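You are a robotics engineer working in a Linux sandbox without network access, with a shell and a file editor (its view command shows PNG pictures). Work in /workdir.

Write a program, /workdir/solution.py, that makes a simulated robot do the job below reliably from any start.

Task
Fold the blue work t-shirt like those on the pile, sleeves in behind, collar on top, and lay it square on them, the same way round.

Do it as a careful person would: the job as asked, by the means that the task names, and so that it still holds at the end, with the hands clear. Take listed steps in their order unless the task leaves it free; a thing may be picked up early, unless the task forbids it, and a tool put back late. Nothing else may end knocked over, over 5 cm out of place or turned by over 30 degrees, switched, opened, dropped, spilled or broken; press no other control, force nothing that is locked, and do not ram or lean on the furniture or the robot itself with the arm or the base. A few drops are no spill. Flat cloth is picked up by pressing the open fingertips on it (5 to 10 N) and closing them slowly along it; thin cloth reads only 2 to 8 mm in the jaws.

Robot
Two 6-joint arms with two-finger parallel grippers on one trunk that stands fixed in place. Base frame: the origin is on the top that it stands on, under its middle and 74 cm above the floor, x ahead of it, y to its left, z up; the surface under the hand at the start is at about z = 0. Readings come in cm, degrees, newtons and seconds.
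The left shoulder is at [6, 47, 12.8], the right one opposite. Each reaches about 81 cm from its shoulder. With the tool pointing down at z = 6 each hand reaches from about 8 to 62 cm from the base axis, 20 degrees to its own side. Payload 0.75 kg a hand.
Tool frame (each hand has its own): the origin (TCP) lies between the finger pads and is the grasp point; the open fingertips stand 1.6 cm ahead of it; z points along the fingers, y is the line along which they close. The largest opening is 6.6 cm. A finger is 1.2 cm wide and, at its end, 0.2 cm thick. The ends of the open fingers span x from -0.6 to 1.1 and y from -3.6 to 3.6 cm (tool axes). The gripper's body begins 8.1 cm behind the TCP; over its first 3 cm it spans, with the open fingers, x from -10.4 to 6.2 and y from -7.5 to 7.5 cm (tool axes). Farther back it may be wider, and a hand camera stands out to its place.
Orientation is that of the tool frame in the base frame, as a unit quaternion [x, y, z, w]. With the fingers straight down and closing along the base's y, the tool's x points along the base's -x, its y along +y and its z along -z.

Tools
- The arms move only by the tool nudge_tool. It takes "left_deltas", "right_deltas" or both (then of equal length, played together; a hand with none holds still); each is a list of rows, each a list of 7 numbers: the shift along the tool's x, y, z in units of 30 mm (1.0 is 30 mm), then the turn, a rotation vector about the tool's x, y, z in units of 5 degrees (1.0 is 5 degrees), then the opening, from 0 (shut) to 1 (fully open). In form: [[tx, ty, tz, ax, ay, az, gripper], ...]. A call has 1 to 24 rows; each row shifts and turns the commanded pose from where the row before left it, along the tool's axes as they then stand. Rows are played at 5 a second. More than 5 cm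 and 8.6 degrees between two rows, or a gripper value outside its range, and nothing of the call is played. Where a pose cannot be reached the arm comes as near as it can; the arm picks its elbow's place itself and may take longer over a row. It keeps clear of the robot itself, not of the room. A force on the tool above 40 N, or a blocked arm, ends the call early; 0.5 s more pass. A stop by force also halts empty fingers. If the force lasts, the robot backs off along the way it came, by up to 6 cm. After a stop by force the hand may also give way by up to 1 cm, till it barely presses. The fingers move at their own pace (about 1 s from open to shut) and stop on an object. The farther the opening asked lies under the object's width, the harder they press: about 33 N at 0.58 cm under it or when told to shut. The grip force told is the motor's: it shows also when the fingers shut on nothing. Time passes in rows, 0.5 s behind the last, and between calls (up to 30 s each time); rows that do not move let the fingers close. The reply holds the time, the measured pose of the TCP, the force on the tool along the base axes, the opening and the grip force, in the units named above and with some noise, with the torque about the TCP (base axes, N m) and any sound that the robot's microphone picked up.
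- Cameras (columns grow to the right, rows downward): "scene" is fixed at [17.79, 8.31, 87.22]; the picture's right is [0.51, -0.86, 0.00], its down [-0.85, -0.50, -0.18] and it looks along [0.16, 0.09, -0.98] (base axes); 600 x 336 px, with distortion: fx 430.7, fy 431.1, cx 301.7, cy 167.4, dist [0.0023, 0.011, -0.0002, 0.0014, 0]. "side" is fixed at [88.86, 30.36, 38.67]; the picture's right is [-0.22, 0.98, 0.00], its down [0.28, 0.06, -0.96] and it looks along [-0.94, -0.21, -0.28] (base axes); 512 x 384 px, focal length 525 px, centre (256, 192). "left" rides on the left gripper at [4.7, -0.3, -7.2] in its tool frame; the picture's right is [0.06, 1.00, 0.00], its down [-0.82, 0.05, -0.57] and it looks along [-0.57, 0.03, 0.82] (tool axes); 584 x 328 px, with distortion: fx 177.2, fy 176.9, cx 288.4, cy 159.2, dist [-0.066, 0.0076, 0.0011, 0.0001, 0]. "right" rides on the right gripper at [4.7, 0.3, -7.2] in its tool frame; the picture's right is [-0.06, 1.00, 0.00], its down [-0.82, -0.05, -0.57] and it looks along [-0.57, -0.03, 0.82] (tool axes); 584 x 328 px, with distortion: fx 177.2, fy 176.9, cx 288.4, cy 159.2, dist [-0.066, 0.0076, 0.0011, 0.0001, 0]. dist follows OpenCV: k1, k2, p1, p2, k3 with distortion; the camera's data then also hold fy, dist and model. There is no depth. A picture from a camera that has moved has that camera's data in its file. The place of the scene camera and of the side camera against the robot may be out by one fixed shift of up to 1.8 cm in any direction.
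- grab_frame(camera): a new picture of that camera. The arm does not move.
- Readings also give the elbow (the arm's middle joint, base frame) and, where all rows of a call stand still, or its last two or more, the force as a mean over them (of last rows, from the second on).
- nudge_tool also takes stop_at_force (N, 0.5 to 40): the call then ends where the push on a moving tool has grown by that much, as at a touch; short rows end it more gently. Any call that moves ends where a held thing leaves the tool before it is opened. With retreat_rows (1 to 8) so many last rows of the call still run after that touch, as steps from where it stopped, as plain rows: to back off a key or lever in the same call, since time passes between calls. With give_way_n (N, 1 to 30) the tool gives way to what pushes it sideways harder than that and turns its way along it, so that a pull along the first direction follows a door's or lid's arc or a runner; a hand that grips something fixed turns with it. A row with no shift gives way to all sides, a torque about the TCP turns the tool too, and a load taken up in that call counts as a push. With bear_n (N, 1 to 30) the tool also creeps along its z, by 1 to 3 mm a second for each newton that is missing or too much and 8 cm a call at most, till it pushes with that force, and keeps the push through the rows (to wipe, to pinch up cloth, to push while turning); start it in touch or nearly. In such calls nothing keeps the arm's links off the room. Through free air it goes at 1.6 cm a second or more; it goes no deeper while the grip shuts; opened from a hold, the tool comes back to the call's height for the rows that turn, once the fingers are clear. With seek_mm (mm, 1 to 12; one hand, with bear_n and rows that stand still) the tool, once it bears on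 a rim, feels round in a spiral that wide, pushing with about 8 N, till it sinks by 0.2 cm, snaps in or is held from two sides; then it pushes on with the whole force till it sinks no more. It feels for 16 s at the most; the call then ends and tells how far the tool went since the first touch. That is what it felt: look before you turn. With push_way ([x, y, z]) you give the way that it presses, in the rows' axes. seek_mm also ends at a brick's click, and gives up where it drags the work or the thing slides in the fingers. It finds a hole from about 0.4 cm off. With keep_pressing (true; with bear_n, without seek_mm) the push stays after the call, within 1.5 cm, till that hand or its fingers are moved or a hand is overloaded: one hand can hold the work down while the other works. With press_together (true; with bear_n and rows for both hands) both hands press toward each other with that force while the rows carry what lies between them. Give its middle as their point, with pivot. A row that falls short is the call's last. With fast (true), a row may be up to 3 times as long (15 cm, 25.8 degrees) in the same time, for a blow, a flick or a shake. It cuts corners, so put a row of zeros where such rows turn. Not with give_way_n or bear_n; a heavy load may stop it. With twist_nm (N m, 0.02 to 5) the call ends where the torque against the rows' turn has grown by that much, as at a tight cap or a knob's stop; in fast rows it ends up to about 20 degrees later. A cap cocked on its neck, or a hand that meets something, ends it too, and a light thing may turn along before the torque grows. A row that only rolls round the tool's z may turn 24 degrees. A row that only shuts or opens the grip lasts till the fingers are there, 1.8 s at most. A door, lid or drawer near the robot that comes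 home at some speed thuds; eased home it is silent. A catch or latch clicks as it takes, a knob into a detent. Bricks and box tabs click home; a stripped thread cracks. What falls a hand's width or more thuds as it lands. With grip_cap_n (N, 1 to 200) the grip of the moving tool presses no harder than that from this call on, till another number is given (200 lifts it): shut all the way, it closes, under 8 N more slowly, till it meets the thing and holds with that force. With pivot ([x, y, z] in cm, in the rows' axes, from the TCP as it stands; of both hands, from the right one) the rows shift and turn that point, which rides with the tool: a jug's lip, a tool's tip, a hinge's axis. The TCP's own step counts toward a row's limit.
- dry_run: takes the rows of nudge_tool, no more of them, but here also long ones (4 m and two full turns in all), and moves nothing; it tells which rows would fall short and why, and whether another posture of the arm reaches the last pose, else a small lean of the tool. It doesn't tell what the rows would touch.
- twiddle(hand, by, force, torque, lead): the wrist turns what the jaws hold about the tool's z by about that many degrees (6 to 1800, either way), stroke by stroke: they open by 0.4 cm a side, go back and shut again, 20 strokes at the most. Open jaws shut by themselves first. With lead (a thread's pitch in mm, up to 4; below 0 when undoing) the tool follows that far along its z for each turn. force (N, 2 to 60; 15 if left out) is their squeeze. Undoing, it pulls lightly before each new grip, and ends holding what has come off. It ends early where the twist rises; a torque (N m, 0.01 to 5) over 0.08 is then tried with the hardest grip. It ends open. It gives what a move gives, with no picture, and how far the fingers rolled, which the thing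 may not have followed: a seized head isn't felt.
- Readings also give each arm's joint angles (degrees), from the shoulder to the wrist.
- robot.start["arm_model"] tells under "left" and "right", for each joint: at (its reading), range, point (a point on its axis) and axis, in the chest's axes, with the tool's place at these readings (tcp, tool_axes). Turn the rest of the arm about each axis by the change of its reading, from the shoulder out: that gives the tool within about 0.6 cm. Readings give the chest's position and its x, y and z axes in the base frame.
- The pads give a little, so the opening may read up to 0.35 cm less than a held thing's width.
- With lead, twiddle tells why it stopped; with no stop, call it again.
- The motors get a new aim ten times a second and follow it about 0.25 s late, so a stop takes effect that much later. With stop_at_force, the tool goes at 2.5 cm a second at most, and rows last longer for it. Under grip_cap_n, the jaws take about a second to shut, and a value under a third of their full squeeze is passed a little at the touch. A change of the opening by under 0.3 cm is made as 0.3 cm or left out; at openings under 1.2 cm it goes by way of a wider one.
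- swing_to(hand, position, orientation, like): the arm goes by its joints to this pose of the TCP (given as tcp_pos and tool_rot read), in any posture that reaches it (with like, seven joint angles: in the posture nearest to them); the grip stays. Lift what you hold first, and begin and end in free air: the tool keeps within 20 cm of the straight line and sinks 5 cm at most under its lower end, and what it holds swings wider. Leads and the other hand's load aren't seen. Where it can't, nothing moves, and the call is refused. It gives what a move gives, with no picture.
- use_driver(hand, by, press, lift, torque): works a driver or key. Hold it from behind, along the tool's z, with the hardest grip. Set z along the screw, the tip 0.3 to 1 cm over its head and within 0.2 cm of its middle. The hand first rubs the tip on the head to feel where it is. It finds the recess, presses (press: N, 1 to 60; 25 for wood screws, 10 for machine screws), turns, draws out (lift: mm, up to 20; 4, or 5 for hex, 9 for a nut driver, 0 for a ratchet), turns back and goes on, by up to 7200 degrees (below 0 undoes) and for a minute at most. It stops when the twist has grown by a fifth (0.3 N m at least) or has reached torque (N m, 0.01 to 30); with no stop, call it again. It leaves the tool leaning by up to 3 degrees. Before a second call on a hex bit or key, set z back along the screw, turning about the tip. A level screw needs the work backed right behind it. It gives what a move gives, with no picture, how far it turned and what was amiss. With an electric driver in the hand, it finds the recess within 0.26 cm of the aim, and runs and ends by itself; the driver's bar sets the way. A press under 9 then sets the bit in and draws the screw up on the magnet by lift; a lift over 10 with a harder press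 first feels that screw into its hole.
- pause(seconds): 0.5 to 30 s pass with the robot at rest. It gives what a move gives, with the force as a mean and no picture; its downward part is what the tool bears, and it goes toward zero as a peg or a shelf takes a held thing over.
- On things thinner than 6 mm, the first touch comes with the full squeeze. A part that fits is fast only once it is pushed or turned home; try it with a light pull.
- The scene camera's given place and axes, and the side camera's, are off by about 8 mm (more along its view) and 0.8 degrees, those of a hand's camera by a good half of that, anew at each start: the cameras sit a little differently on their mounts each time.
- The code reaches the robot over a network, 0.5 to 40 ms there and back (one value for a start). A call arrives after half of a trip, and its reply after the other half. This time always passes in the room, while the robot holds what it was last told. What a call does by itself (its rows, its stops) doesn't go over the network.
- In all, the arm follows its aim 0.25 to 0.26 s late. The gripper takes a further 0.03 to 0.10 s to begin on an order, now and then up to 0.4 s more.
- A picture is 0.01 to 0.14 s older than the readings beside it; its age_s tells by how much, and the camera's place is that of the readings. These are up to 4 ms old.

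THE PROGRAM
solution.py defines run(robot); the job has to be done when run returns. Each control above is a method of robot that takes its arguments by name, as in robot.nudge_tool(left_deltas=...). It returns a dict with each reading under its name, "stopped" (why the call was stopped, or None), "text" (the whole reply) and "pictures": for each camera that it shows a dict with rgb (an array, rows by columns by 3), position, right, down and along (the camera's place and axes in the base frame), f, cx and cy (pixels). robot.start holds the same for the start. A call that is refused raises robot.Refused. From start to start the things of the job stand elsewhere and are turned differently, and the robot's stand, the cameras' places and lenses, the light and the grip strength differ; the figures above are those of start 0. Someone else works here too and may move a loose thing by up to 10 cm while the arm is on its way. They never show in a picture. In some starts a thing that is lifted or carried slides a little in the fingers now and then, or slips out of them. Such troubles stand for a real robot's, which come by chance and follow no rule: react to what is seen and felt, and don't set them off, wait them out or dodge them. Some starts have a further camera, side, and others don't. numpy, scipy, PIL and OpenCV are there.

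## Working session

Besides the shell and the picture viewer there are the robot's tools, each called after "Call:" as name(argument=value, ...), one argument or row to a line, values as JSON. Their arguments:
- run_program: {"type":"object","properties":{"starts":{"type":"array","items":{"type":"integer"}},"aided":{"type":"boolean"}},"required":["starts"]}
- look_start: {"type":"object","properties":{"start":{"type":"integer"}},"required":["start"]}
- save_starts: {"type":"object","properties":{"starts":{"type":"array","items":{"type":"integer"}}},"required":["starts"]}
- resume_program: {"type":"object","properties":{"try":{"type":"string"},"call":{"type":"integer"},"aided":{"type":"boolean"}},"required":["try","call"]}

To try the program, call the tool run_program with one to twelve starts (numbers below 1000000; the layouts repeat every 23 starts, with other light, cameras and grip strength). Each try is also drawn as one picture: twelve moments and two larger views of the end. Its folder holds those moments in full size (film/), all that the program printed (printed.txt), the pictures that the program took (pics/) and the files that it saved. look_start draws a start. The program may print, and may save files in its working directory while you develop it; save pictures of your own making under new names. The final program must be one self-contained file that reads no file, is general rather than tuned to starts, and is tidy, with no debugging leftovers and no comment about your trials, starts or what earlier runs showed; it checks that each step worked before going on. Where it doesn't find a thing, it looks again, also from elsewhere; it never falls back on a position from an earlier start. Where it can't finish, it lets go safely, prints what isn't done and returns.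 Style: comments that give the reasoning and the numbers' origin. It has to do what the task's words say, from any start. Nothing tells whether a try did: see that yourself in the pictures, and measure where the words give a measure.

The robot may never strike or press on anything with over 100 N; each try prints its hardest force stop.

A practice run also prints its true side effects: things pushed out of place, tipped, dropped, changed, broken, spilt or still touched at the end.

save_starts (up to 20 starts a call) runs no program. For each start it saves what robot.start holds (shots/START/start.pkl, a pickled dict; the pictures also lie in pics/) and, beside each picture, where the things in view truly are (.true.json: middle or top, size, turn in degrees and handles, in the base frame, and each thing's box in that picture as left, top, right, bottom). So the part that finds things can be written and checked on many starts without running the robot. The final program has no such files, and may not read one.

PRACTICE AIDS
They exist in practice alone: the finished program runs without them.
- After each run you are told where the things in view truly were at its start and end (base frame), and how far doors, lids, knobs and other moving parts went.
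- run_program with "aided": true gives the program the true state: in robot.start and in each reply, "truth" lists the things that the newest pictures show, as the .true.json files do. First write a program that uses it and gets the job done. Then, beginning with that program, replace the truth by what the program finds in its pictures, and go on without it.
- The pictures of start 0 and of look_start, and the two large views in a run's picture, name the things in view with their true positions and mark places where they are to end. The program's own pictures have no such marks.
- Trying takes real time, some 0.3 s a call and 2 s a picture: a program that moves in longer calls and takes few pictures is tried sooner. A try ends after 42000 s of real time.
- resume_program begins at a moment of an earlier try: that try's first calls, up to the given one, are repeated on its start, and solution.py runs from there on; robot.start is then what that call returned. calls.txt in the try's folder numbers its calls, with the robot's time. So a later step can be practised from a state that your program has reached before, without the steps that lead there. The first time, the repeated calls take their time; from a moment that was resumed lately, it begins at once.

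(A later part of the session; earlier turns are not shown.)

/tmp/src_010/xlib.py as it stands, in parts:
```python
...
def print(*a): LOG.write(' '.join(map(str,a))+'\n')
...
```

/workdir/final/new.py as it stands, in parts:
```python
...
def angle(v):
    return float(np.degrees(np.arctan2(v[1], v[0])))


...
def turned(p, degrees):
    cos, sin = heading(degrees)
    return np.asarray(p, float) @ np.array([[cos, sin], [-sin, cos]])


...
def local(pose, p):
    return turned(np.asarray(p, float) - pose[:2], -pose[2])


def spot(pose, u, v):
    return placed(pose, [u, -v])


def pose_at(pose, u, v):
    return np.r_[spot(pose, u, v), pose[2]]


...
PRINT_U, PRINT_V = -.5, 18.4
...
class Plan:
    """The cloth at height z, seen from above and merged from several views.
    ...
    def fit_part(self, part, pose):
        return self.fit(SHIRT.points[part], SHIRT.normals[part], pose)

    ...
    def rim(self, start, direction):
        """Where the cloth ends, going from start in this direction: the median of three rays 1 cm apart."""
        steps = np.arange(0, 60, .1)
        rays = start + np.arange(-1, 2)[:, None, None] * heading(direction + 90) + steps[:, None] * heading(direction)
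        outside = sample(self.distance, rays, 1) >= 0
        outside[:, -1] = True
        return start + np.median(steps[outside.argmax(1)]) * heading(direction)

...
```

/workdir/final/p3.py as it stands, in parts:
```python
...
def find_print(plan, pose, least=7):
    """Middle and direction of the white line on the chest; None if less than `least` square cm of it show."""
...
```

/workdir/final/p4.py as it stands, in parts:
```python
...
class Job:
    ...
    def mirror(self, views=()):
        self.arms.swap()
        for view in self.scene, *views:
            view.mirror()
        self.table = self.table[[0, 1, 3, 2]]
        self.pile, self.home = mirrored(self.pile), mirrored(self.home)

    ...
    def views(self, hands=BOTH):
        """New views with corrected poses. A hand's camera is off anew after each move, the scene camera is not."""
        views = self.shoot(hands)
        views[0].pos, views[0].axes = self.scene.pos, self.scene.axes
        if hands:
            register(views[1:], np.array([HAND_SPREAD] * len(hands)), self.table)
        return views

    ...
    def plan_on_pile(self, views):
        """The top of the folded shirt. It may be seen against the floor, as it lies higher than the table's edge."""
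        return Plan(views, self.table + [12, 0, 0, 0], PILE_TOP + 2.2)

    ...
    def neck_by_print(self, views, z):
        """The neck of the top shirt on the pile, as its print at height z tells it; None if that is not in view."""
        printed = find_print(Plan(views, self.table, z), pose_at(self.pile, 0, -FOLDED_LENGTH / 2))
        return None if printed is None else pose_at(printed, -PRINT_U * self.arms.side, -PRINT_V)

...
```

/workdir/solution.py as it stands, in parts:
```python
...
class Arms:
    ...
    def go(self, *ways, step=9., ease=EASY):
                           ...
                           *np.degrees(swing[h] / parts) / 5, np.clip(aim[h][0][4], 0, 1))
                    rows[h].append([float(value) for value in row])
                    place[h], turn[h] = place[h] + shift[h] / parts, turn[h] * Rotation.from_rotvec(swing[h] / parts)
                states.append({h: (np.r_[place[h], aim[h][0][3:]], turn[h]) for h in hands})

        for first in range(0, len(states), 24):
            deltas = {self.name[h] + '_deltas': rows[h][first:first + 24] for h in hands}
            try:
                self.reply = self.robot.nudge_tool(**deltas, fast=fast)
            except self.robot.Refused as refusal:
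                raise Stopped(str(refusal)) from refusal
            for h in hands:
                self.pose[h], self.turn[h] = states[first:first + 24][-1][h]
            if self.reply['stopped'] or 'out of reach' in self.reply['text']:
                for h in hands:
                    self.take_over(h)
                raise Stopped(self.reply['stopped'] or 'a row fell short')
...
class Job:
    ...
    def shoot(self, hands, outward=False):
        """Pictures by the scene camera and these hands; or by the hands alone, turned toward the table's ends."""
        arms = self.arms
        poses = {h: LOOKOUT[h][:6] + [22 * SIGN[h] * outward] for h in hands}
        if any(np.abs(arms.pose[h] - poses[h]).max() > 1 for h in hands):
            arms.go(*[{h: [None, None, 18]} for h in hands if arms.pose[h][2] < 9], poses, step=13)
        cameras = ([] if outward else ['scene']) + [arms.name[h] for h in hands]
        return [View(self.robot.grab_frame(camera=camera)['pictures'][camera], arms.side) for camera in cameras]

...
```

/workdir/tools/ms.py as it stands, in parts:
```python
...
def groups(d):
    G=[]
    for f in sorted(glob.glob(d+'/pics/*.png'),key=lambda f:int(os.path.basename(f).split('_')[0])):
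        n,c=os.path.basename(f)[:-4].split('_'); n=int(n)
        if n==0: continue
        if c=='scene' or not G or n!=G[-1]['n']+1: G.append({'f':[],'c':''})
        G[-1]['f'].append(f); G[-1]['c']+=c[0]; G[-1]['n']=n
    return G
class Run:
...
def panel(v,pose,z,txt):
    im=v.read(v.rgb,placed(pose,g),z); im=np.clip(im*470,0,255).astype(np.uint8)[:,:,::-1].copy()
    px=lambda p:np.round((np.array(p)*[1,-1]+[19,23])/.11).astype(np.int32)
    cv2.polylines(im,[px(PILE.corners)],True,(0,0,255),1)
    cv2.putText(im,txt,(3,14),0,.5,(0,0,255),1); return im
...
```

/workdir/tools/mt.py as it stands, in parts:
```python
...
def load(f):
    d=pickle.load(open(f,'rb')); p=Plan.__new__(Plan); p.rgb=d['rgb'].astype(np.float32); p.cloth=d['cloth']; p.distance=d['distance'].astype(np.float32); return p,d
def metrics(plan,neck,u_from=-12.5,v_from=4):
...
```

```bash
cd /workdir && cmp solution.py bak/solution_035.py; cd tools; (python ma.py 035 186 188 191 193 195 > /tmp/m1.txt 2>&1 &  python ma.py 035 190 197 199 203 204 > /tmp/m2.txt 2>&1; wait); cat /tmp/m1.txt /tmp/m2.txt | sed 's/pics [0-9 ]*pile.*len/len/' | tr '\n' ' ' | sed -E 's/ +/ /g; s/([0-9]{3}[a-f]) /\n\1 /g'; echo; awk '$2>735 && $2<868' ../keep/035_start191/calls.txt | sed 's/nudge_tool/n/; s/grab_frame/g/; s/ s / /' | tr '\n' ';'
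```

```text
186a len 37.2 turn -21 upper 12.0 lay [ 0.9 -0.2] 1.5 0.026 lay [0.2 0.7] 1.9 0.032 => off [-1.2 0.8 1.3] out [-0.5 0. -3.5 -0.5] rough 0.035 
186b len 36.5 turn -21 upper 10.6 lay [ 0.4 -0.9] 0.3 0.026 lay [ 1. -0.2] -0.3 0.021 lay [ 0.4 -0. ] 0.6 0.022 => off [-0.8 1.6 -0.8] out [-0.3 -0.1 -3.3 -0.9] rough 0.028 
188a len 36.6 turn -20 upper 11.9 lay [-0. -0.] 0 0.054 => off [-0.7 -0. -5.2] out [-1.1 1.5 -0.4 -0.2] rough 0.05 
188b len 36.0 turn -24 upper 11.2 lay [-0. -0.] -0.3 0.062 lay [-0. -0.] -1.2 0.059 => off [-1.4 -0.8 2.4] out [-1.2 2.4 1. -1.3] rough 0.054 
188c len 35.0 turn -23 upper 9.4 lay [-0. -0.] 0 0.051 => off [-1. 0.6 7.1] out [ 0.7 1.3 0. -1.1] rough 0.049 
191a len 35.0 turn -24 upper 9.5 lay [0.8 0.6] -4.6 0.038 lay [ 0.5 -1.4] -0.3 0.077 lay [ 0.7 -0.1] -1.4 0.067 lay [-0.1 -0.8] -2.5 0.055 => off [-4.2 1.9 -3.8] out [-2. 0.6 -2.1 1.7] rough 0.064 
193a len 34.8 turn -23 upper 7.5 lay [-0.4 0.3] 0 0.064 lay [-0.1 0.1] 0 0.047 => off [-0.3 1.1 0.1] out [-0.9 0.3 -4. -1.2] rough 0.054 
195a len 35.3 turn -22 upper 8.3 lay [-0.7 -0.1] 0.1 0.022 => off [-0. 0.8 -1.3] out [-0.5 0.7 -2.1 -1.4] rough 0.025 
190a len 37.4 turn -22 upper 12.0 lay [0.2 1.3] -4.0 0.064 lay [-0.7 -0.3] -1.6 0.045 => off [-1.7 1.7 -2.4] out [-0.7 0.5 -3. -1.8] rough 0.046 
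190b len 35.9 turn -21 upper 10.3 lay [-0.3 -0.3] -3.7 0.065 lay [ 0.4 -0.9] -4.1 0.045 => off [-3.4 1.2 -6.6] out [ 0.3 1.5 -3.2 -2.4] rough 0.038 
190c len 37.0 turn -24 upper 12.0 lay [-0.6 0.8] -0.6 0.054 lay [0.3 0.3] -2.7 0.077 lay [-0.1 -1.4] -2.9 0.041 lay [-0.4 1.3] 0.1 0.029 => off [-1.8 1.6 -3.3] out [ 1. 0.6 -3.7 -1.7] rough 0.036 
190d len 35.1 turn -22 upper 8.6 lay [ 0.9 -0.4] -3.6 0.147 lay [0.1 0.2] -6.0 0.12 lay [-0.5 -0.1] 1.2 0.092 lay [0.3 0.6] 0.0 0.078 lay [-0. 0.2] -1.4 0.075 lay [-1. -0.4] -1.5 0.084 => off [-1.9 0.5 -2.4] out [-0.3 0.3 -3.2 -2.7] rough 0.071 
190e len 35.7 turn -22 upper 9.3 lay [0.2 0.2] -0.7 0.041 => off [-0.2 0.8 -1.4] out [ 0.5 0.3 -3.2 -1.6] rough 0.043 
197a len 36.2 turn -23 upper 9.7 lay [ 0.3 -0.2] 1.3 0.033 => off [1.7 0.9 0.8] out [-0.3 -0.2 -5.3 -0.7] rough 0.022 
199a len 35.9 turn -22 upper 9.9 lay [ 0.4 -0.6] -0.3 0.017 => off [-0.2 0.9 -0.4] out [ 0.3 0.3 -3. -0. ] rough 0.021 
203a len 37.5 turn -20 upper 12.0 lay [1.1 0.1] -9.1 0.033 lay [-1. -1.2] -1.8 0.028 lay [-0.7 0. ] -3.1 0.048 => off [-2.5 -0.2 -2.5] out [-0.4 -0. -4.2 0.5] rough 0.048 
203b len 37.3 turn -19 upper 12.0 lay [2.1 0.4] 4.4 0.027 lay [-0.2 -1.4] 1.7 0.031 lay [-0.5 -0.3] 4.8 0.027 => off [0.4 1.2 2.7] out [-0.6 -0.4 -2.3 -0.4] rough 0.037 
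204a len 36.7 turn -20 upper 11.1 lay [ 0.2 -0.4] 3.0 0.03 => off [0.3 1.2 0.9] out [-0.1 -0.3 -4.6 -1.1] rough 0.034 
375 740.3 n;376 741.2 n;377 743.2 n;378 745.0 n;379 745.0 g;380 745.1 g;381 745.1 g;382 749.0 n;383 752.5 n;384 755.1 n;385 755.1 g;386 755.2 g;387 755.2 g;388 758.3 n;389 762.4 n;390 765.9 n;391 765.9 g;392 765.9 g;393 765.9 g;394 769.8 n;395 773.4 n;396 776.5 n;397 776.5 g;398 776.5 g;399 776.6 g;400 782.0 n;401 783.5 n;402 786.2 n;403 790.0 n;404 790.0 g;405 790.0 g;406 795.6 n;407 797.3 n;408 797.3 g;409 797.4 g;410 802.9 n;411 805.2 n;412 806.0 n;413 806.9 n;414 807.6 n;415 808.4 n;416 809.9 n;417 811.9 n;418 815.6 n;419 815.6 g;420 815.6 g;421 821.2 n;422 822.9 n;423 822.9 g;424 823.0 g;425 827.7 n;426 830.1 n;427 830.8 n;428 831.6 n;429 832.3 n;430 833.1 n;431 833.8 n;432 834.6 n;433 835.3 n;434 839.9 n;435 839.9 g;436 842.1 n;437 844.1 n;438 845.2 n;439 845.2 g;440 845.3 g;441 854.5 n;442 856.5 n;443 858.1 n;444 859.7 n;445 861.4 n;446 862.9 n;447 864.5 n;448 864.5 g;449 864.5 g;450 864.5 g;451 866.4 n;452 867.3 n;453 867.3 g;454 867.4 g;455 867.4 g;
```

```bash
cd /workdir && python - <<'EOF'
import cv2,numpy as np,glob,sys
sys.path.insert(0,'tools'); from ms import groups
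I=[cv2.resize(cv2.imread(f),None,fx=.86,fy=.86,interpolation=cv2.INTER_AREA) for f in sorted(glob.glob('out/f035_*.png'))]
while len(I)%6: I.append(I[0]*0)
cv2.imwrite('out/a.png',np.vstack([np.hstack(I[i:i+6]) for i in range(0,len(I),6)]))
fs=[f for g in groups('keep/035_start191') for f in g['f']]
C=[l.split() for l in open('keep/035_start191/calls.txt')]; C=[c for c in C if c[-1]=='grab_frame']
ims=[]
for f,c in zip(fs,C):
    if int(c[0]) in (423,435,439,440,448,450):
        im=cv2.resize(cv2.imread(f),(600,336)); cv2.putText(im,c[0]+' '+c[1]+' '+f.split('/')[-1],(3,14),0,.5,(0,0,255),1); ims.append(im)
cv2.imwrite('out/b.png',np.vstack([np.hstack(ims[i:i+3]) for i in (0,3)]))
EOF
```

```text
(no output)
```

View /workdir/out/a.png

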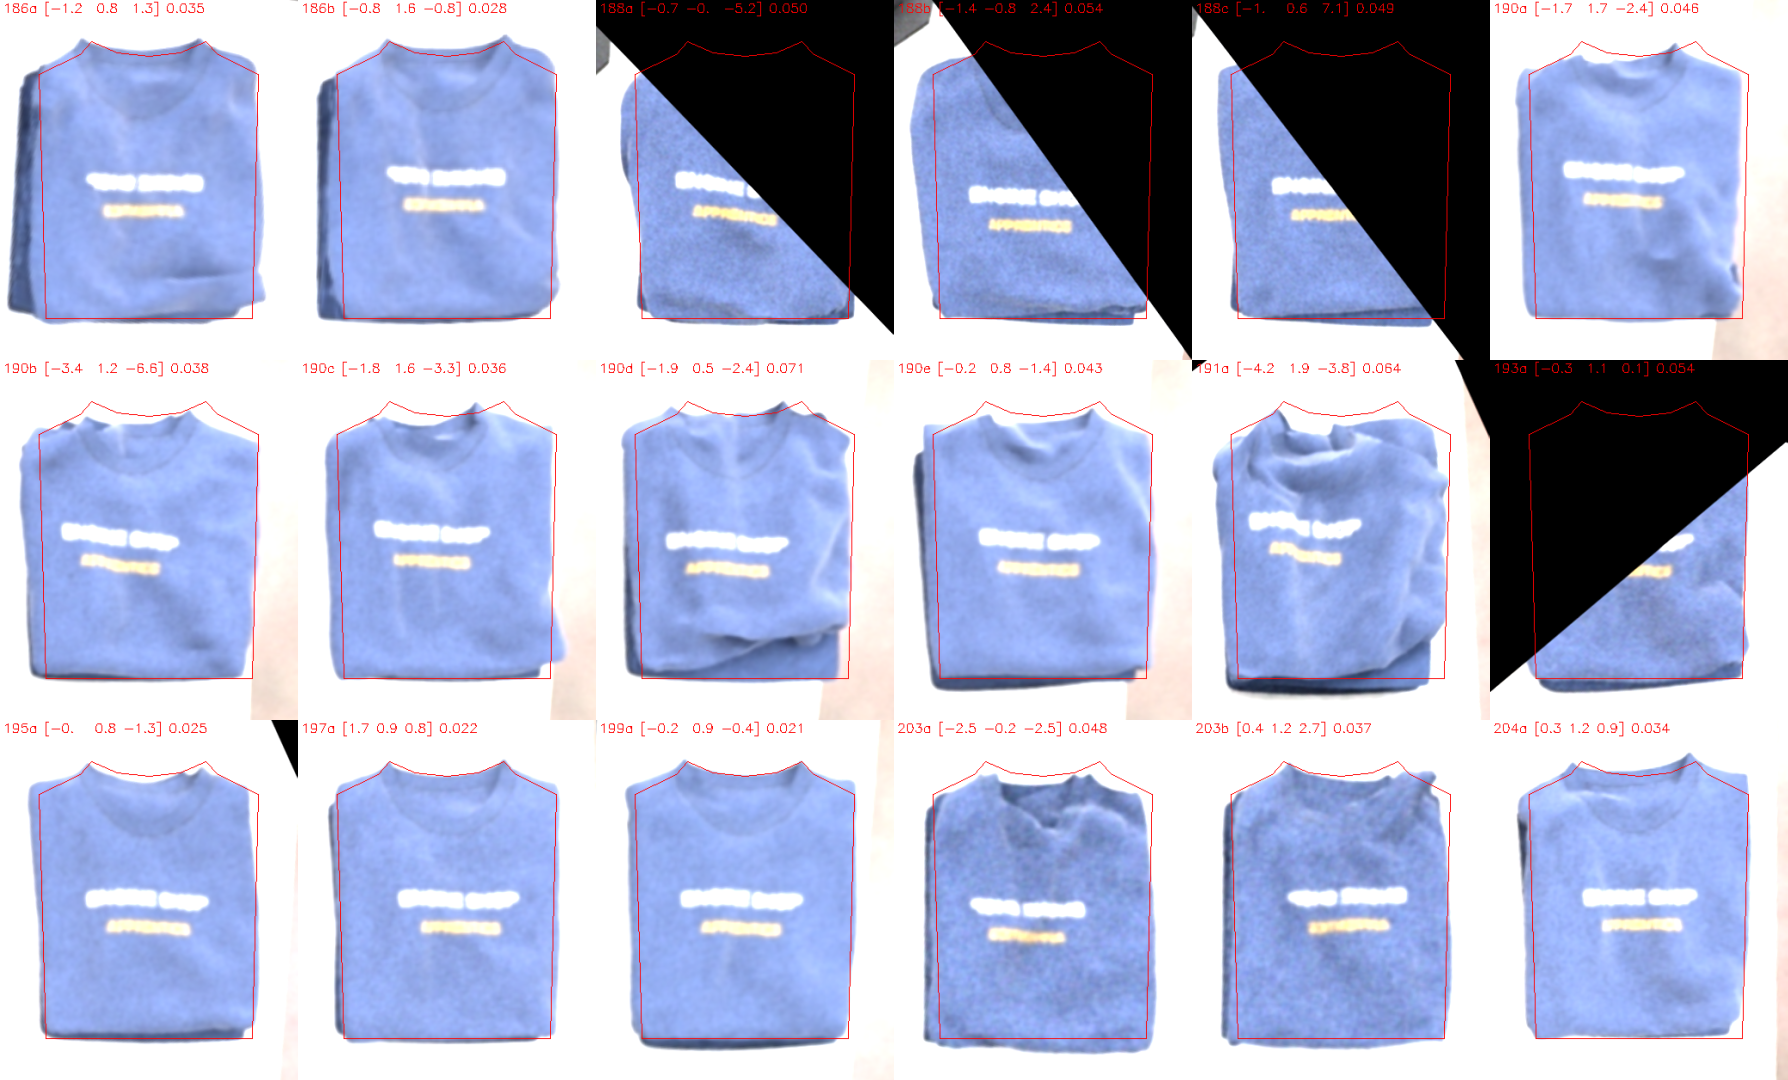

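View /workdir/out/b.png

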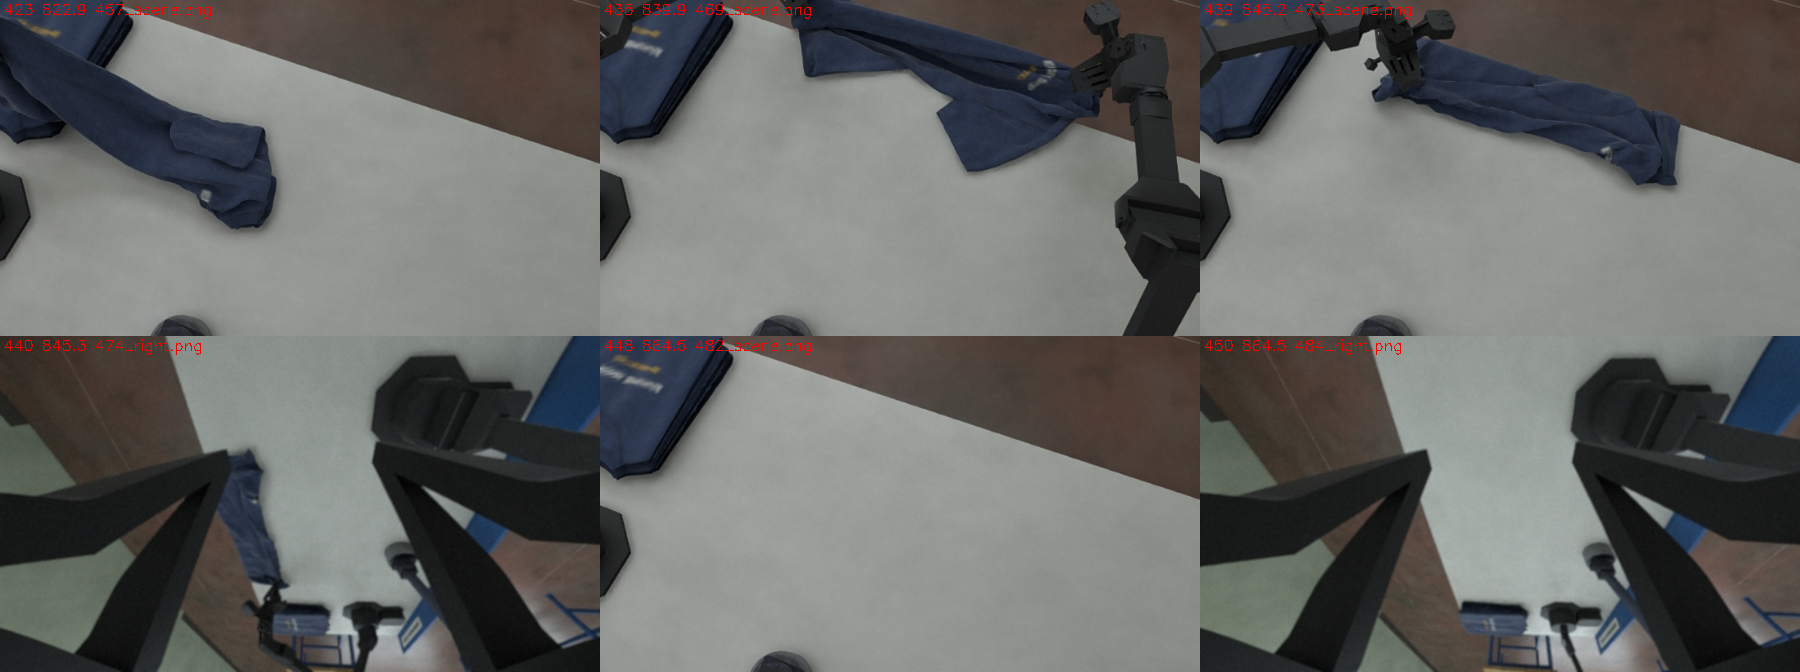

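```bash
cd /workdir/tools && cat > mw.py <<'EOF'
from mt import *
Rs={}; run=sys.argv[1]
for f in sorted(glob.glob(f'/workdir/out/d{run}_*.pkl')):
    tag=f.split('_')[-1][:-4]; st=tag[:-1]; R=Rs[st]=Rs.get(st) or Run(run,st); d=pickle.load(open(f,'rb')); s=d['s']
    J=Job.__new__(Job); J.table=R.table[[0,1,3,2]] if s<0 else R.table; J.arms=type('A',(),{'side':s}); J.pile=d['pile']
    def V(k):
        v=R.views(k)
        if s<0:
            for x in v: x.mirror()
        return v
    A,B=V(d['k']),V(d['j']); o=[]
    for W,z in (A,5.9),(B,8.4):
        for w in W[:1],W[1:2]:
            n=J.neck_by_print(w,z); o.append('   none        ' if n is None else '%4.1f %4.1f %5.1f'%(*local(J.pile,spot(n,0,17.7)),n[2]-J.pile[2]))
    print(tag,' | '.join(o),' r %.0f %.0f'%tuple(metrics(J.plan_on_pile(w),d['neck'])[1]*1e3 for w in (B[:1],B[1:2])),flush=True)
    if run=='035': cv2.imwrite(f'/workdir/out/h035_{tag}.png',panel(B[1],pose_at(d['neck'],0,17.7),8.2,tag))
if run=='031':
  for st,t in (('191',198),('193',137)):
    R=Run('035',st); C=[l.split() for l in open(f'/workdir/keep/035_start{st}/calls.txt')]; C=[c for c in C if c[-1]=='grab_frame']; n=0
    for k,g in enumerate(R.G):
        n+=len(g['f'])
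        if float(C[n-1][1])>t-1: break
    plan=Plan(R.views(k),R.table,.7); guess=np.array([41.6,-.2,-22.8]); ends=[plan.rim(spot(guess,u,22),guess[2]-90) for u in (-12,12)]
    pose=np.r_[guess[:2],angle(ends[1]-ends[0])]; pr=find_print(plan,pose); pose[:2]=pr[:2]-turned([PRINT_U,-PRINT_V],pose[2]); c,sh=plan.fit_part((np.abs(U)<16)&(globals()['SHIRT'].points[:,1]>-7),pose)
    print(st,'length by print',-local(pose,np.mean(ends,0))[1].round(1),'collar',-local(np.r_[c[:2],pose[2]],np.mean(ends,0))[1].round(1),round(sh,2))
EOF
(python mw.py 035 > /tmp/m1.txt 2>&1 & python mw.py 031 > /tmp/m2.txt 2>&1; wait); echo "tag  slab scene | slab hand | packet scene | packet hand"; cat /tmp/m1.txt /tmp/m2.txt; cd ..; python - <<'EOF'
import cv2,numpy as np
I=[cv2.resize(cv2.imread(f'out/h035_{t}.png'),None,fx=.8,fy=.8,interpolation=cv2.INTER_AREA) for t in '188a 188b 188c 193a 190e 203b'.split()]
cv2.imwrite('out/a.png',np.hstack(I))
EOF
```

```text
tag  slab scene | slab hand | packet scene | packet hand
186a  0.4 -0.6   2.8 |  0.3  0.6   3.0 | -0.6  0.3   1.3 | -1.1  1.0   8.0  r 65 152
186b  0.4 -0.5   1.0 |  0.1  0.7   1.4 | -0.2  1.1  -0.6 | -0.8  2.0   1.7  r 41 143
188a    none         | -0.2  0.9  -0.7 |    none         | -1.0  0.3   0.7  r 60 36
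188b -3.6  0.1  -0.0 |  0.1  0.9  -0.9 | -4.9 -1.1  -0.2 | -1.4 -0.4   8.0  r 86 50
188c    none         |  0.0  0.7  -1.1 |    none         | -1.1  0.9   8.8  r 57 31
190a  0.0 -0.3  -0.9 |  0.4  1.3   0.5 | -1.5  1.6  -3.5 | -1.6  2.2   3.6  r 71 124
190b  0.6 -0.3  -0.9 |  0.9  1.3   0.3 | -2.8  1.0  -7.3 | -2.6  2.1  -1.8  r 60 34
190c  0.3 -0.3  -0.2 |  0.6  1.2   1.0 | -1.4  1.5  -3.3 | -1.5  2.5   7.4  r 68 50
190d  0.4 -0.4   0.2 |  0.7  0.9   1.5 | -1.6  0.3  -2.6 | -1.3  0.8   2.2  r 152 72
190e  0.6 -0.0  -4.0 |  0.9  1.4  -2.6 |  0.4  1.0  -5.4 |  0.3  1.7  -0.7  r 101 108
191a  0.1  0.1  -1.1 |  1.8  0.6   4.8 | -4.0  2.6  -6.0 | -2.6  1.5  19.3  r 118 102
193a    none         |  0.3  0.5  -0.3 |    none         |  0.1  1.3  -2.3  r 52 110
195a  0.1 -0.6  -0.6 |  0.2  0.3  -0.6 |  0.2  0.4  -3.4 | -0.0  0.5   1.7  r 42 124
197a -0.1 -0.5  -1.3 |  0.0  0.7  -0.8 |  1.8  0.5  -2.1 |  1.5  1.1   5.8  r 30 141
199a -0.2  0.1  -1.6 | -0.1  0.9  -0.9 | -0.2  1.1  -3.3 | -0.4  1.5   3.4  r 29 31
203a  0.3  0.0   0.9 |  0.2  1.3   1.4 | -2.0 -0.1  -2.3 | -2.3  0.5   3.6  r 81 132
203b  0.5 -0.4   0.6 |  0.2  0.9   0.8 |  0.9  1.0   1.5 |  0.5  1.8   9.8  r 59 134
204a -0.0 -0.2  -0.8 |  0.1  1.0  -0.3 |  0.3  1.1   0.1 |  0.2  1.8   5.4  r 57 129
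162a -0.1 -0.5  -0.2 | -0.1  0.2  -0.7 |  1.9 -0.6  -4.1 |  1.6 -0.4  -0.7  r 51 140
162b -0.1 -0.8  -0.2 | -0.2 -0.1  -0.5 |  1.5 -0.0  -1.5 |  1.1 -0.3   1.2  r 52 139
163a -0.0 -0.2   0.5 | -0.0  1.0   0.5 |  1.7 -1.2  -2.8 |  1.4 -0.2   1.2  r 52 158
163b  0.5 -0.4   0.2 |  0.3  0.7   0.2 |  0.7 -0.7  -6.9 |  0.2 -1.0   2.3  r 52 149
164a  0.1 -0.4   1.7 |  0.3  0.9   1.8 |  0.8  0.1   3.9 |  0.9  1.7   5.6  r 38 127
165a -0.2 -0.3   0.9 | -0.1  0.5   0.6 | -3.4  1.6  -2.2 | -3.5  0.8   7.9  r 112 85
165b -0.2 -0.8   0.1 | -0.1 -0.1  -0.4 | -2.2  0.5  -1.9 | -2.2  0.9  -0.4  r 62 45
165c -0.1 -1.1  -0.6 | -0.0 -0.2  -0.8 | -1.1 -0.1  -3.1 | -1.0  0.6   1.2  r 35 30
168a -0.4  0.0  -3.9 |  0.6  2.9  -3.2 | -2.6  0.7  -4.3 | -1.6  3.5  -4.0  r 71 52
168b  0.2  0.5  -1.2 |  0.7  3.5  -1.1 | -0.0  0.7  -4.0 |  0.5  3.0   2.4  r 75 77
169a -0.1 -0.3  -0.5 | -0.4 -0.0  -1.2 |  0.7 -0.3  -4.8 |  0.1 -0.8   3.5  r 45 137
170a -0.2 -0.3  -1.1 |  0.0  0.6  -0.9 | -2.1  0.7   0.1 | -2.0  1.2   3.5  r 52 112
170b -0.2 -0.3  -0.9 |  0.0  0.5  -1.2 | -0.0  0.4  -4.6 |  0.1  0.5  -1.2  r 73 142
174a  0.0 -0.1  -1.9 | -0.1  0.7  -2.4 |  2.5  0.4  -1.6 |    none          r 56 136
174b -0.3 -0.4  -2.0 | -0.6  0.4  -2.6 | -1.3  0.3  -7.9 | -1.7  0.1   1.6  r 64 127
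176a -0.1 -0.5  -1.0 | -0.0  0.4  -1.1 |  2.2 -1.9   0.2 |  2.0 -1.8   0.8  r 59 46
176b  0.2 -0.6  -0.8 |  0.1  0.4  -1.0 |  3.2 -1.3  -3.3 |  3.1 -2.1   0.1  r 62 45
176c  0.1 -0.7  -0.9 |  0.0  0.2  -0.3 | -0.4  0.6  -2.3 | -0.6  0.5   4.6  r 91 72
180a  0.0 -0.2   0.6 | -0.2  0.7   0.2 | -0.3  0.2  -1.4 | -0.8  0.1   2.7  r 57 149
183a -0.0 -0.3  -1.3 | -0.1  0.7  -1.3 | -0.1  0.5  -4.0 | -0.2  0.8  -2.2  r 40 124
184a  0.2 -0.2   0.5 |  0.6  0.6   0.8 |  0.6 -0.8  -0.5 |  0.9 -0.1  -0.3  r 42 34
191 length by print 37.5 collar 41.6 0.75
193 length by print 34.3 collar 34.2 0.83
```

View /workdir/out/a.png

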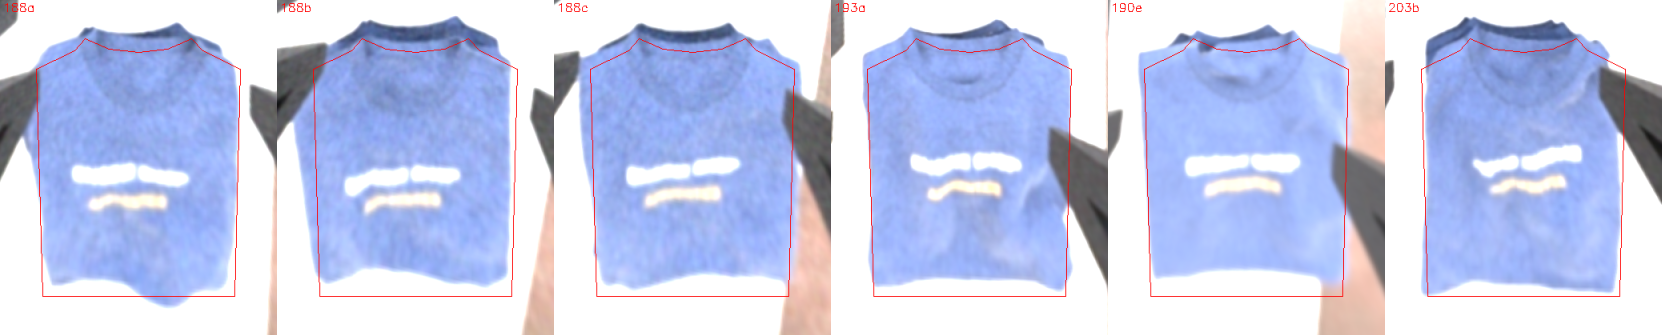

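```bash
cd /workdir; ls; ls final tools; wc -l final/*.py solution.py; cmp solution.py final/new.py && echo same
```

```text
bak
ds
final
keep
old
out
pics
runs
shots
solution.py
src
start0
tools
final:
new.py
old.py
p1.py
p2.py
p3.py
p4.py

tools:
both.sh
build.py
cl.py
cl2.py
cmp.py
col.py
col2.py
dz.py
ear.py
ed.py
ev.py
exp_tail.py
fc.py
fe.py
fitpush.py
geo.py
hd.py
heaps.py
hg.py
hm.py
lay.py
lg.py
lk.py
lobes.py
m1.py
m2.py
m3.py
ma.py
md.py
mk.sh
mk_lobes.py
mkds.py
mock.py
mock2.py
mock3.py
ms.py
mt.py
mu.py
mv.py
mw.py
mx.py
nk.py
nt.py
off.py
ov.py
ov2.py
ov3.py
pe.py
ps.py
pst.py
pz.py
replay.py
rp.py
sh.py
sk.py
slab.py
sm.py
st.py
syn.py
syn2.py
t_back.py
t_ink.py
t_lobe.py
t_pile.py
t_r.py
t_reg.py
t_tip.py
tl.py
tsh.py
uf.py
unused.py
vk.py
vs.py
vw.py
wr.py
wr2.py
  1732 final/new.py
  1224 final/old.py
   487 final/p1.py
   367 final/p2.py
   148 final/p3.py
   730 final/p4.py
  1732 solution.py
  6420 total
same
```

```bash
cd /workdir; cat final/p3.py
```

```text
# -------------------------------------------------------------------------------------- where to take the shirt

# On the shoulder, 3 cm in from the sleeve's seam. Held there and by the hem's corner below, the shirt hangs flat.
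SHOULDER_HOLD = 17.2, 7.1
# From there to the hem's corner is 58 cm, and a corner is 75 cm or more from the opposite sleeve. A span beyond
# this one therefore shows that the hands have opposite ends of the shirt.
DIAGONAL = 66.
# The length to double the shirt to: that of those on the pile, and a little for the folds' thickness.
DOUBLED_LENGTH = 36.
# The line of the near side fold.
FOLD_U = -14.2


def tips(plan):
    """Up to six tips of the cloth's outline, the best first.

    Half the neighbourhood of a straight edge is cloth, and less at a tip. Best is a sharp one with much cloth
    behind it, as at a corner of the body.
    """
    close, wide = blurred(plan.cloth, 3), blurred(plan.cloth, 10)
    bluntness, found = np.where(plan.cloth & (close < .45), close - .7 * wide, np.inf), []
    while len(found) < 6 and bluntness.min() < np.inf:
        found.append(GRID[np.unravel_index(bluntness.argmin(), bluntness.shape)])
        bluntness[np.linalg.norm(GRID - found[-1], axis=-1) < 8] = np.inf
    return found


def hem_corners(plan):
    """A corner of the hem, if one lies open: only there do two edges longer than a sleeve meet squarely."""
    part = np.hypot(U - HALF_BODY, V - LENGTH) < 22
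    points, normals = SHIRT.points[part] - [HALF_BODY, -LENGTH], SHIRT.normals[part]
    pose, share = plan.fit(points, normals, plan.search(points, normals, range(0, 360, 10)))
    return [pose[:2]] if share > .9 else []


def at_tip(plan, tip, inset=2.6):
    """A pinch across a tip of the cloth, so far inside that the tip is about as wide as the open jaws."""
    near = GRID[plan.cloth & (np.linalg.norm(GRID - tip, axis=-1) < 4)]
    if not len(near):
        raise Stopped('there is no cloth where it should lie')
    into = unit(near.mean(0) - tip)
    return (*(tip + inset * into), angle(into) + 90)


def find_print(plan, pose, least=7):
    """Middle and direction of the white line on the chest; None if less than `least` square cm of it show."""
    u, v = shirt_axes(pose, GRID)
    # The cloth's edge is mixed with the white of the table, so it is left out.
    chest = plan.cloth & (plan.distance < -1.5) & (np.abs(u) < 15) & (np.abs(v - PRINT_V - 1) < 10)
    white = plan.lettering(chest)[0] if chest.any() else []
    if len(white) < least * PX**2:
        return None
    white = local(pose, white)
    middle, slope = np.percentile(white, [4, 96], axis=0).mean(0), np.polyfit(*white.T, 1)[0]
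    return np.r_[placed(pose, middle), pose[2] + np.degrees(np.arctan(slope))]


def side_holds(plan, pose, side):
    """Pinches on the shoulder and the hem's corner of one side of an open shirt; None if one is out of reach."""
    u, v = SHOULDER_HOLD
    cloth = GRID[plan.cloth]
    corner = cloth[(local(pose, cloth) @ [.7 * side, -1]).argmax()]
    # The shoulder slopes by 20 degrees, and the jaws close along it.
    choices = {P: [(*spot(pose, side * (u - inset), v), pose[2] - 20 * side) for inset in (0, 1.5, 3)],
               N: [at_tip(plan, corner, inset) for inset in (2.6, 4, 5.5)]}
    good = {h: [p for p in choices[h] if plan.covers(p, 1.2) and can_pinch(h, p)] for h in BOTH}
    return {h: good[h][0] for h in BOTH} if good[P] and good[N] else None


def free_shoulder(plan, held):
    """Looks for the loose shoulder of a shirt that is trailed by its diagonal, with the hem's corner at `held`.

    Gives a score (0 if it is not convincing), the shirt's pose and a pinch. The diagonal lies along y, which turns
    the shirt by 33 to 67 degrees, depending on where the other hand has it.
    """
    u, v = SHOULDER_HOLD
    corner, found = np.array([2 - HALF_BODY, 2 - LENGTH]), []
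    pieces = (np.abs(U) < 9) & (V < 5), (U < -9) & (U > -30) & (V < 14), (U < -29) & (V > 12) & (V < 27)
    for turns in range(30, 51, 5), range(55, 66, 5):
        pose = plan.search_part((U < 9) & (V < 40), turns, (corner, held, 15))
        pose = plan.fit_part((U < 8) & (U > -30) & (V < 14), pose)[0]
        collar, shoulder, cuff = (plan.traces(piece, pose) for piece in pieces)
        place = (*spot(pose, -u, v), pose[2] + 20)
        score = collar + shoulder + cuff - .02 * max(np.linalg.norm(placed(pose, corner) - held) - 8, 0)
        likely = 33 < pose[2] < 67 and min(collar, shoulder) > .55 and score > 2 and can_pinch(P, place)
        found.append((likely * score, pose, place))
    return max(found, key=lambda f: f[0])


def find_open(plan):
    """Fits a shirt laid out with its collar toward +y: (pose, share) by its lower part, and by its far shoulder.

    The two are fitted apart, since the cloth may be sheared. The near side, where the hands let go, is left out.
    """
    part = (U > -12) & (U < 30)
    pose = plan.search_part(part, range(-30, 31, 5), (np.zeros(2), np.array([31, 32]), 25))
    pose = plan.fit_part(part, pose)[0]
    return plan.fit_part((U > -10) & (V > 40), pose), plan.fit_around(14, 4, 15, pose)


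def cross_fold(plan, hem, printed):
    """Two points of the cross fold that gives DOUBLED_LENGTH, one on the line of each side fold.

    By the pattern that fold lies 32.1 cm below the shoulder's edge, 31.4 above the hem and 20.9 below a point 4 cm
    over the print. The median of the three is still right if one part of the shirt is rumpled.
    """
    points = []
    for u in -HALF_FOLDED, HALF_FOLDED:
        upper, lower = spot(printed, u, -4), spot(hem, u, LENGTH - 9)
        down = angle(lower - upper)
        top, foot = plan.rim(upper, down + 180), plan.rim(lower, down)
        from_top = np.median([32.1, np.linalg.norm(foot - top) - 31.4, np.linalg.norm(upper - top) + 20.9])
        points.append(top + from_top * heading(down))
    return np.array(points)


def seam_holds(plan, crease, far_edge):
    """Pinches on the cross fold, as near the side seams as the hands reach; None if one is more than 9 cm in."""
    across, middle = angle(crease[1] - crease[0]), crease.mean(0)
    insets = np.arange(1.7, 9, .3)[:, None] * heading(across)
    ends = [middle + min(np.linalg.norm(plan.rim(middle, way) - middle), HALF_BODY + 3) * heading(way)
            for way in (across + 180, across)]
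    near = [p for p in ends[0] + insets if p[0] > 9.5 and can_pinch(P, p)]
    far = [p for p in ends[1] - insets if p[0] < far_edge - 2 and can_pinch(N, p)]
    return {P: (*near[0], across + 90), N: (*far[0], across + 90)} if near and far else None


# The mottled weave and the layers below shade smooth cloth by 4 to 6 %; a ridge, a tuck or a pushed-in collar by more.
SMOOTH = .06


def roughness(plan, neck, u_from, v_from):
    """How much the shading varies, between scales of 0.5 and 3 cm, in the worst patch of the folded shirt's top.

    A patch is about 6 cm wide, since one crease would be lost in a mean over the whole top. An edge that lies more
    than the allowed 2.5 cm short of the pile's casts its shade into this area, and so counts as well.
    """
    u, v = shirt_axes(neck, GRID)
    top = plan.cloth & (plan.distance < -1) & (u > u_from) & (u < 12.5) & (v > v_from) & (v < 33)
    if top.sum() < 100 * PX**2:
        return 0.
    red, shade = plan.rgb[..., 0], np.log(plan.rgb[..., 2] + 1e-3)
    lettering = top & (v > 12) & (red > 1.4 * np.median(red[top]))
    top &= ~ndimage.binary_dilation(lettering, iterations=3)
    fine, coarse = (blurred(shade * top, scale) / np.maximum(blurred(top, scale), 1e-3) for scale in (.5, 3))
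    return np.sqrt(blurred(top * (fine - coarse)**2, 2.5).max())
```

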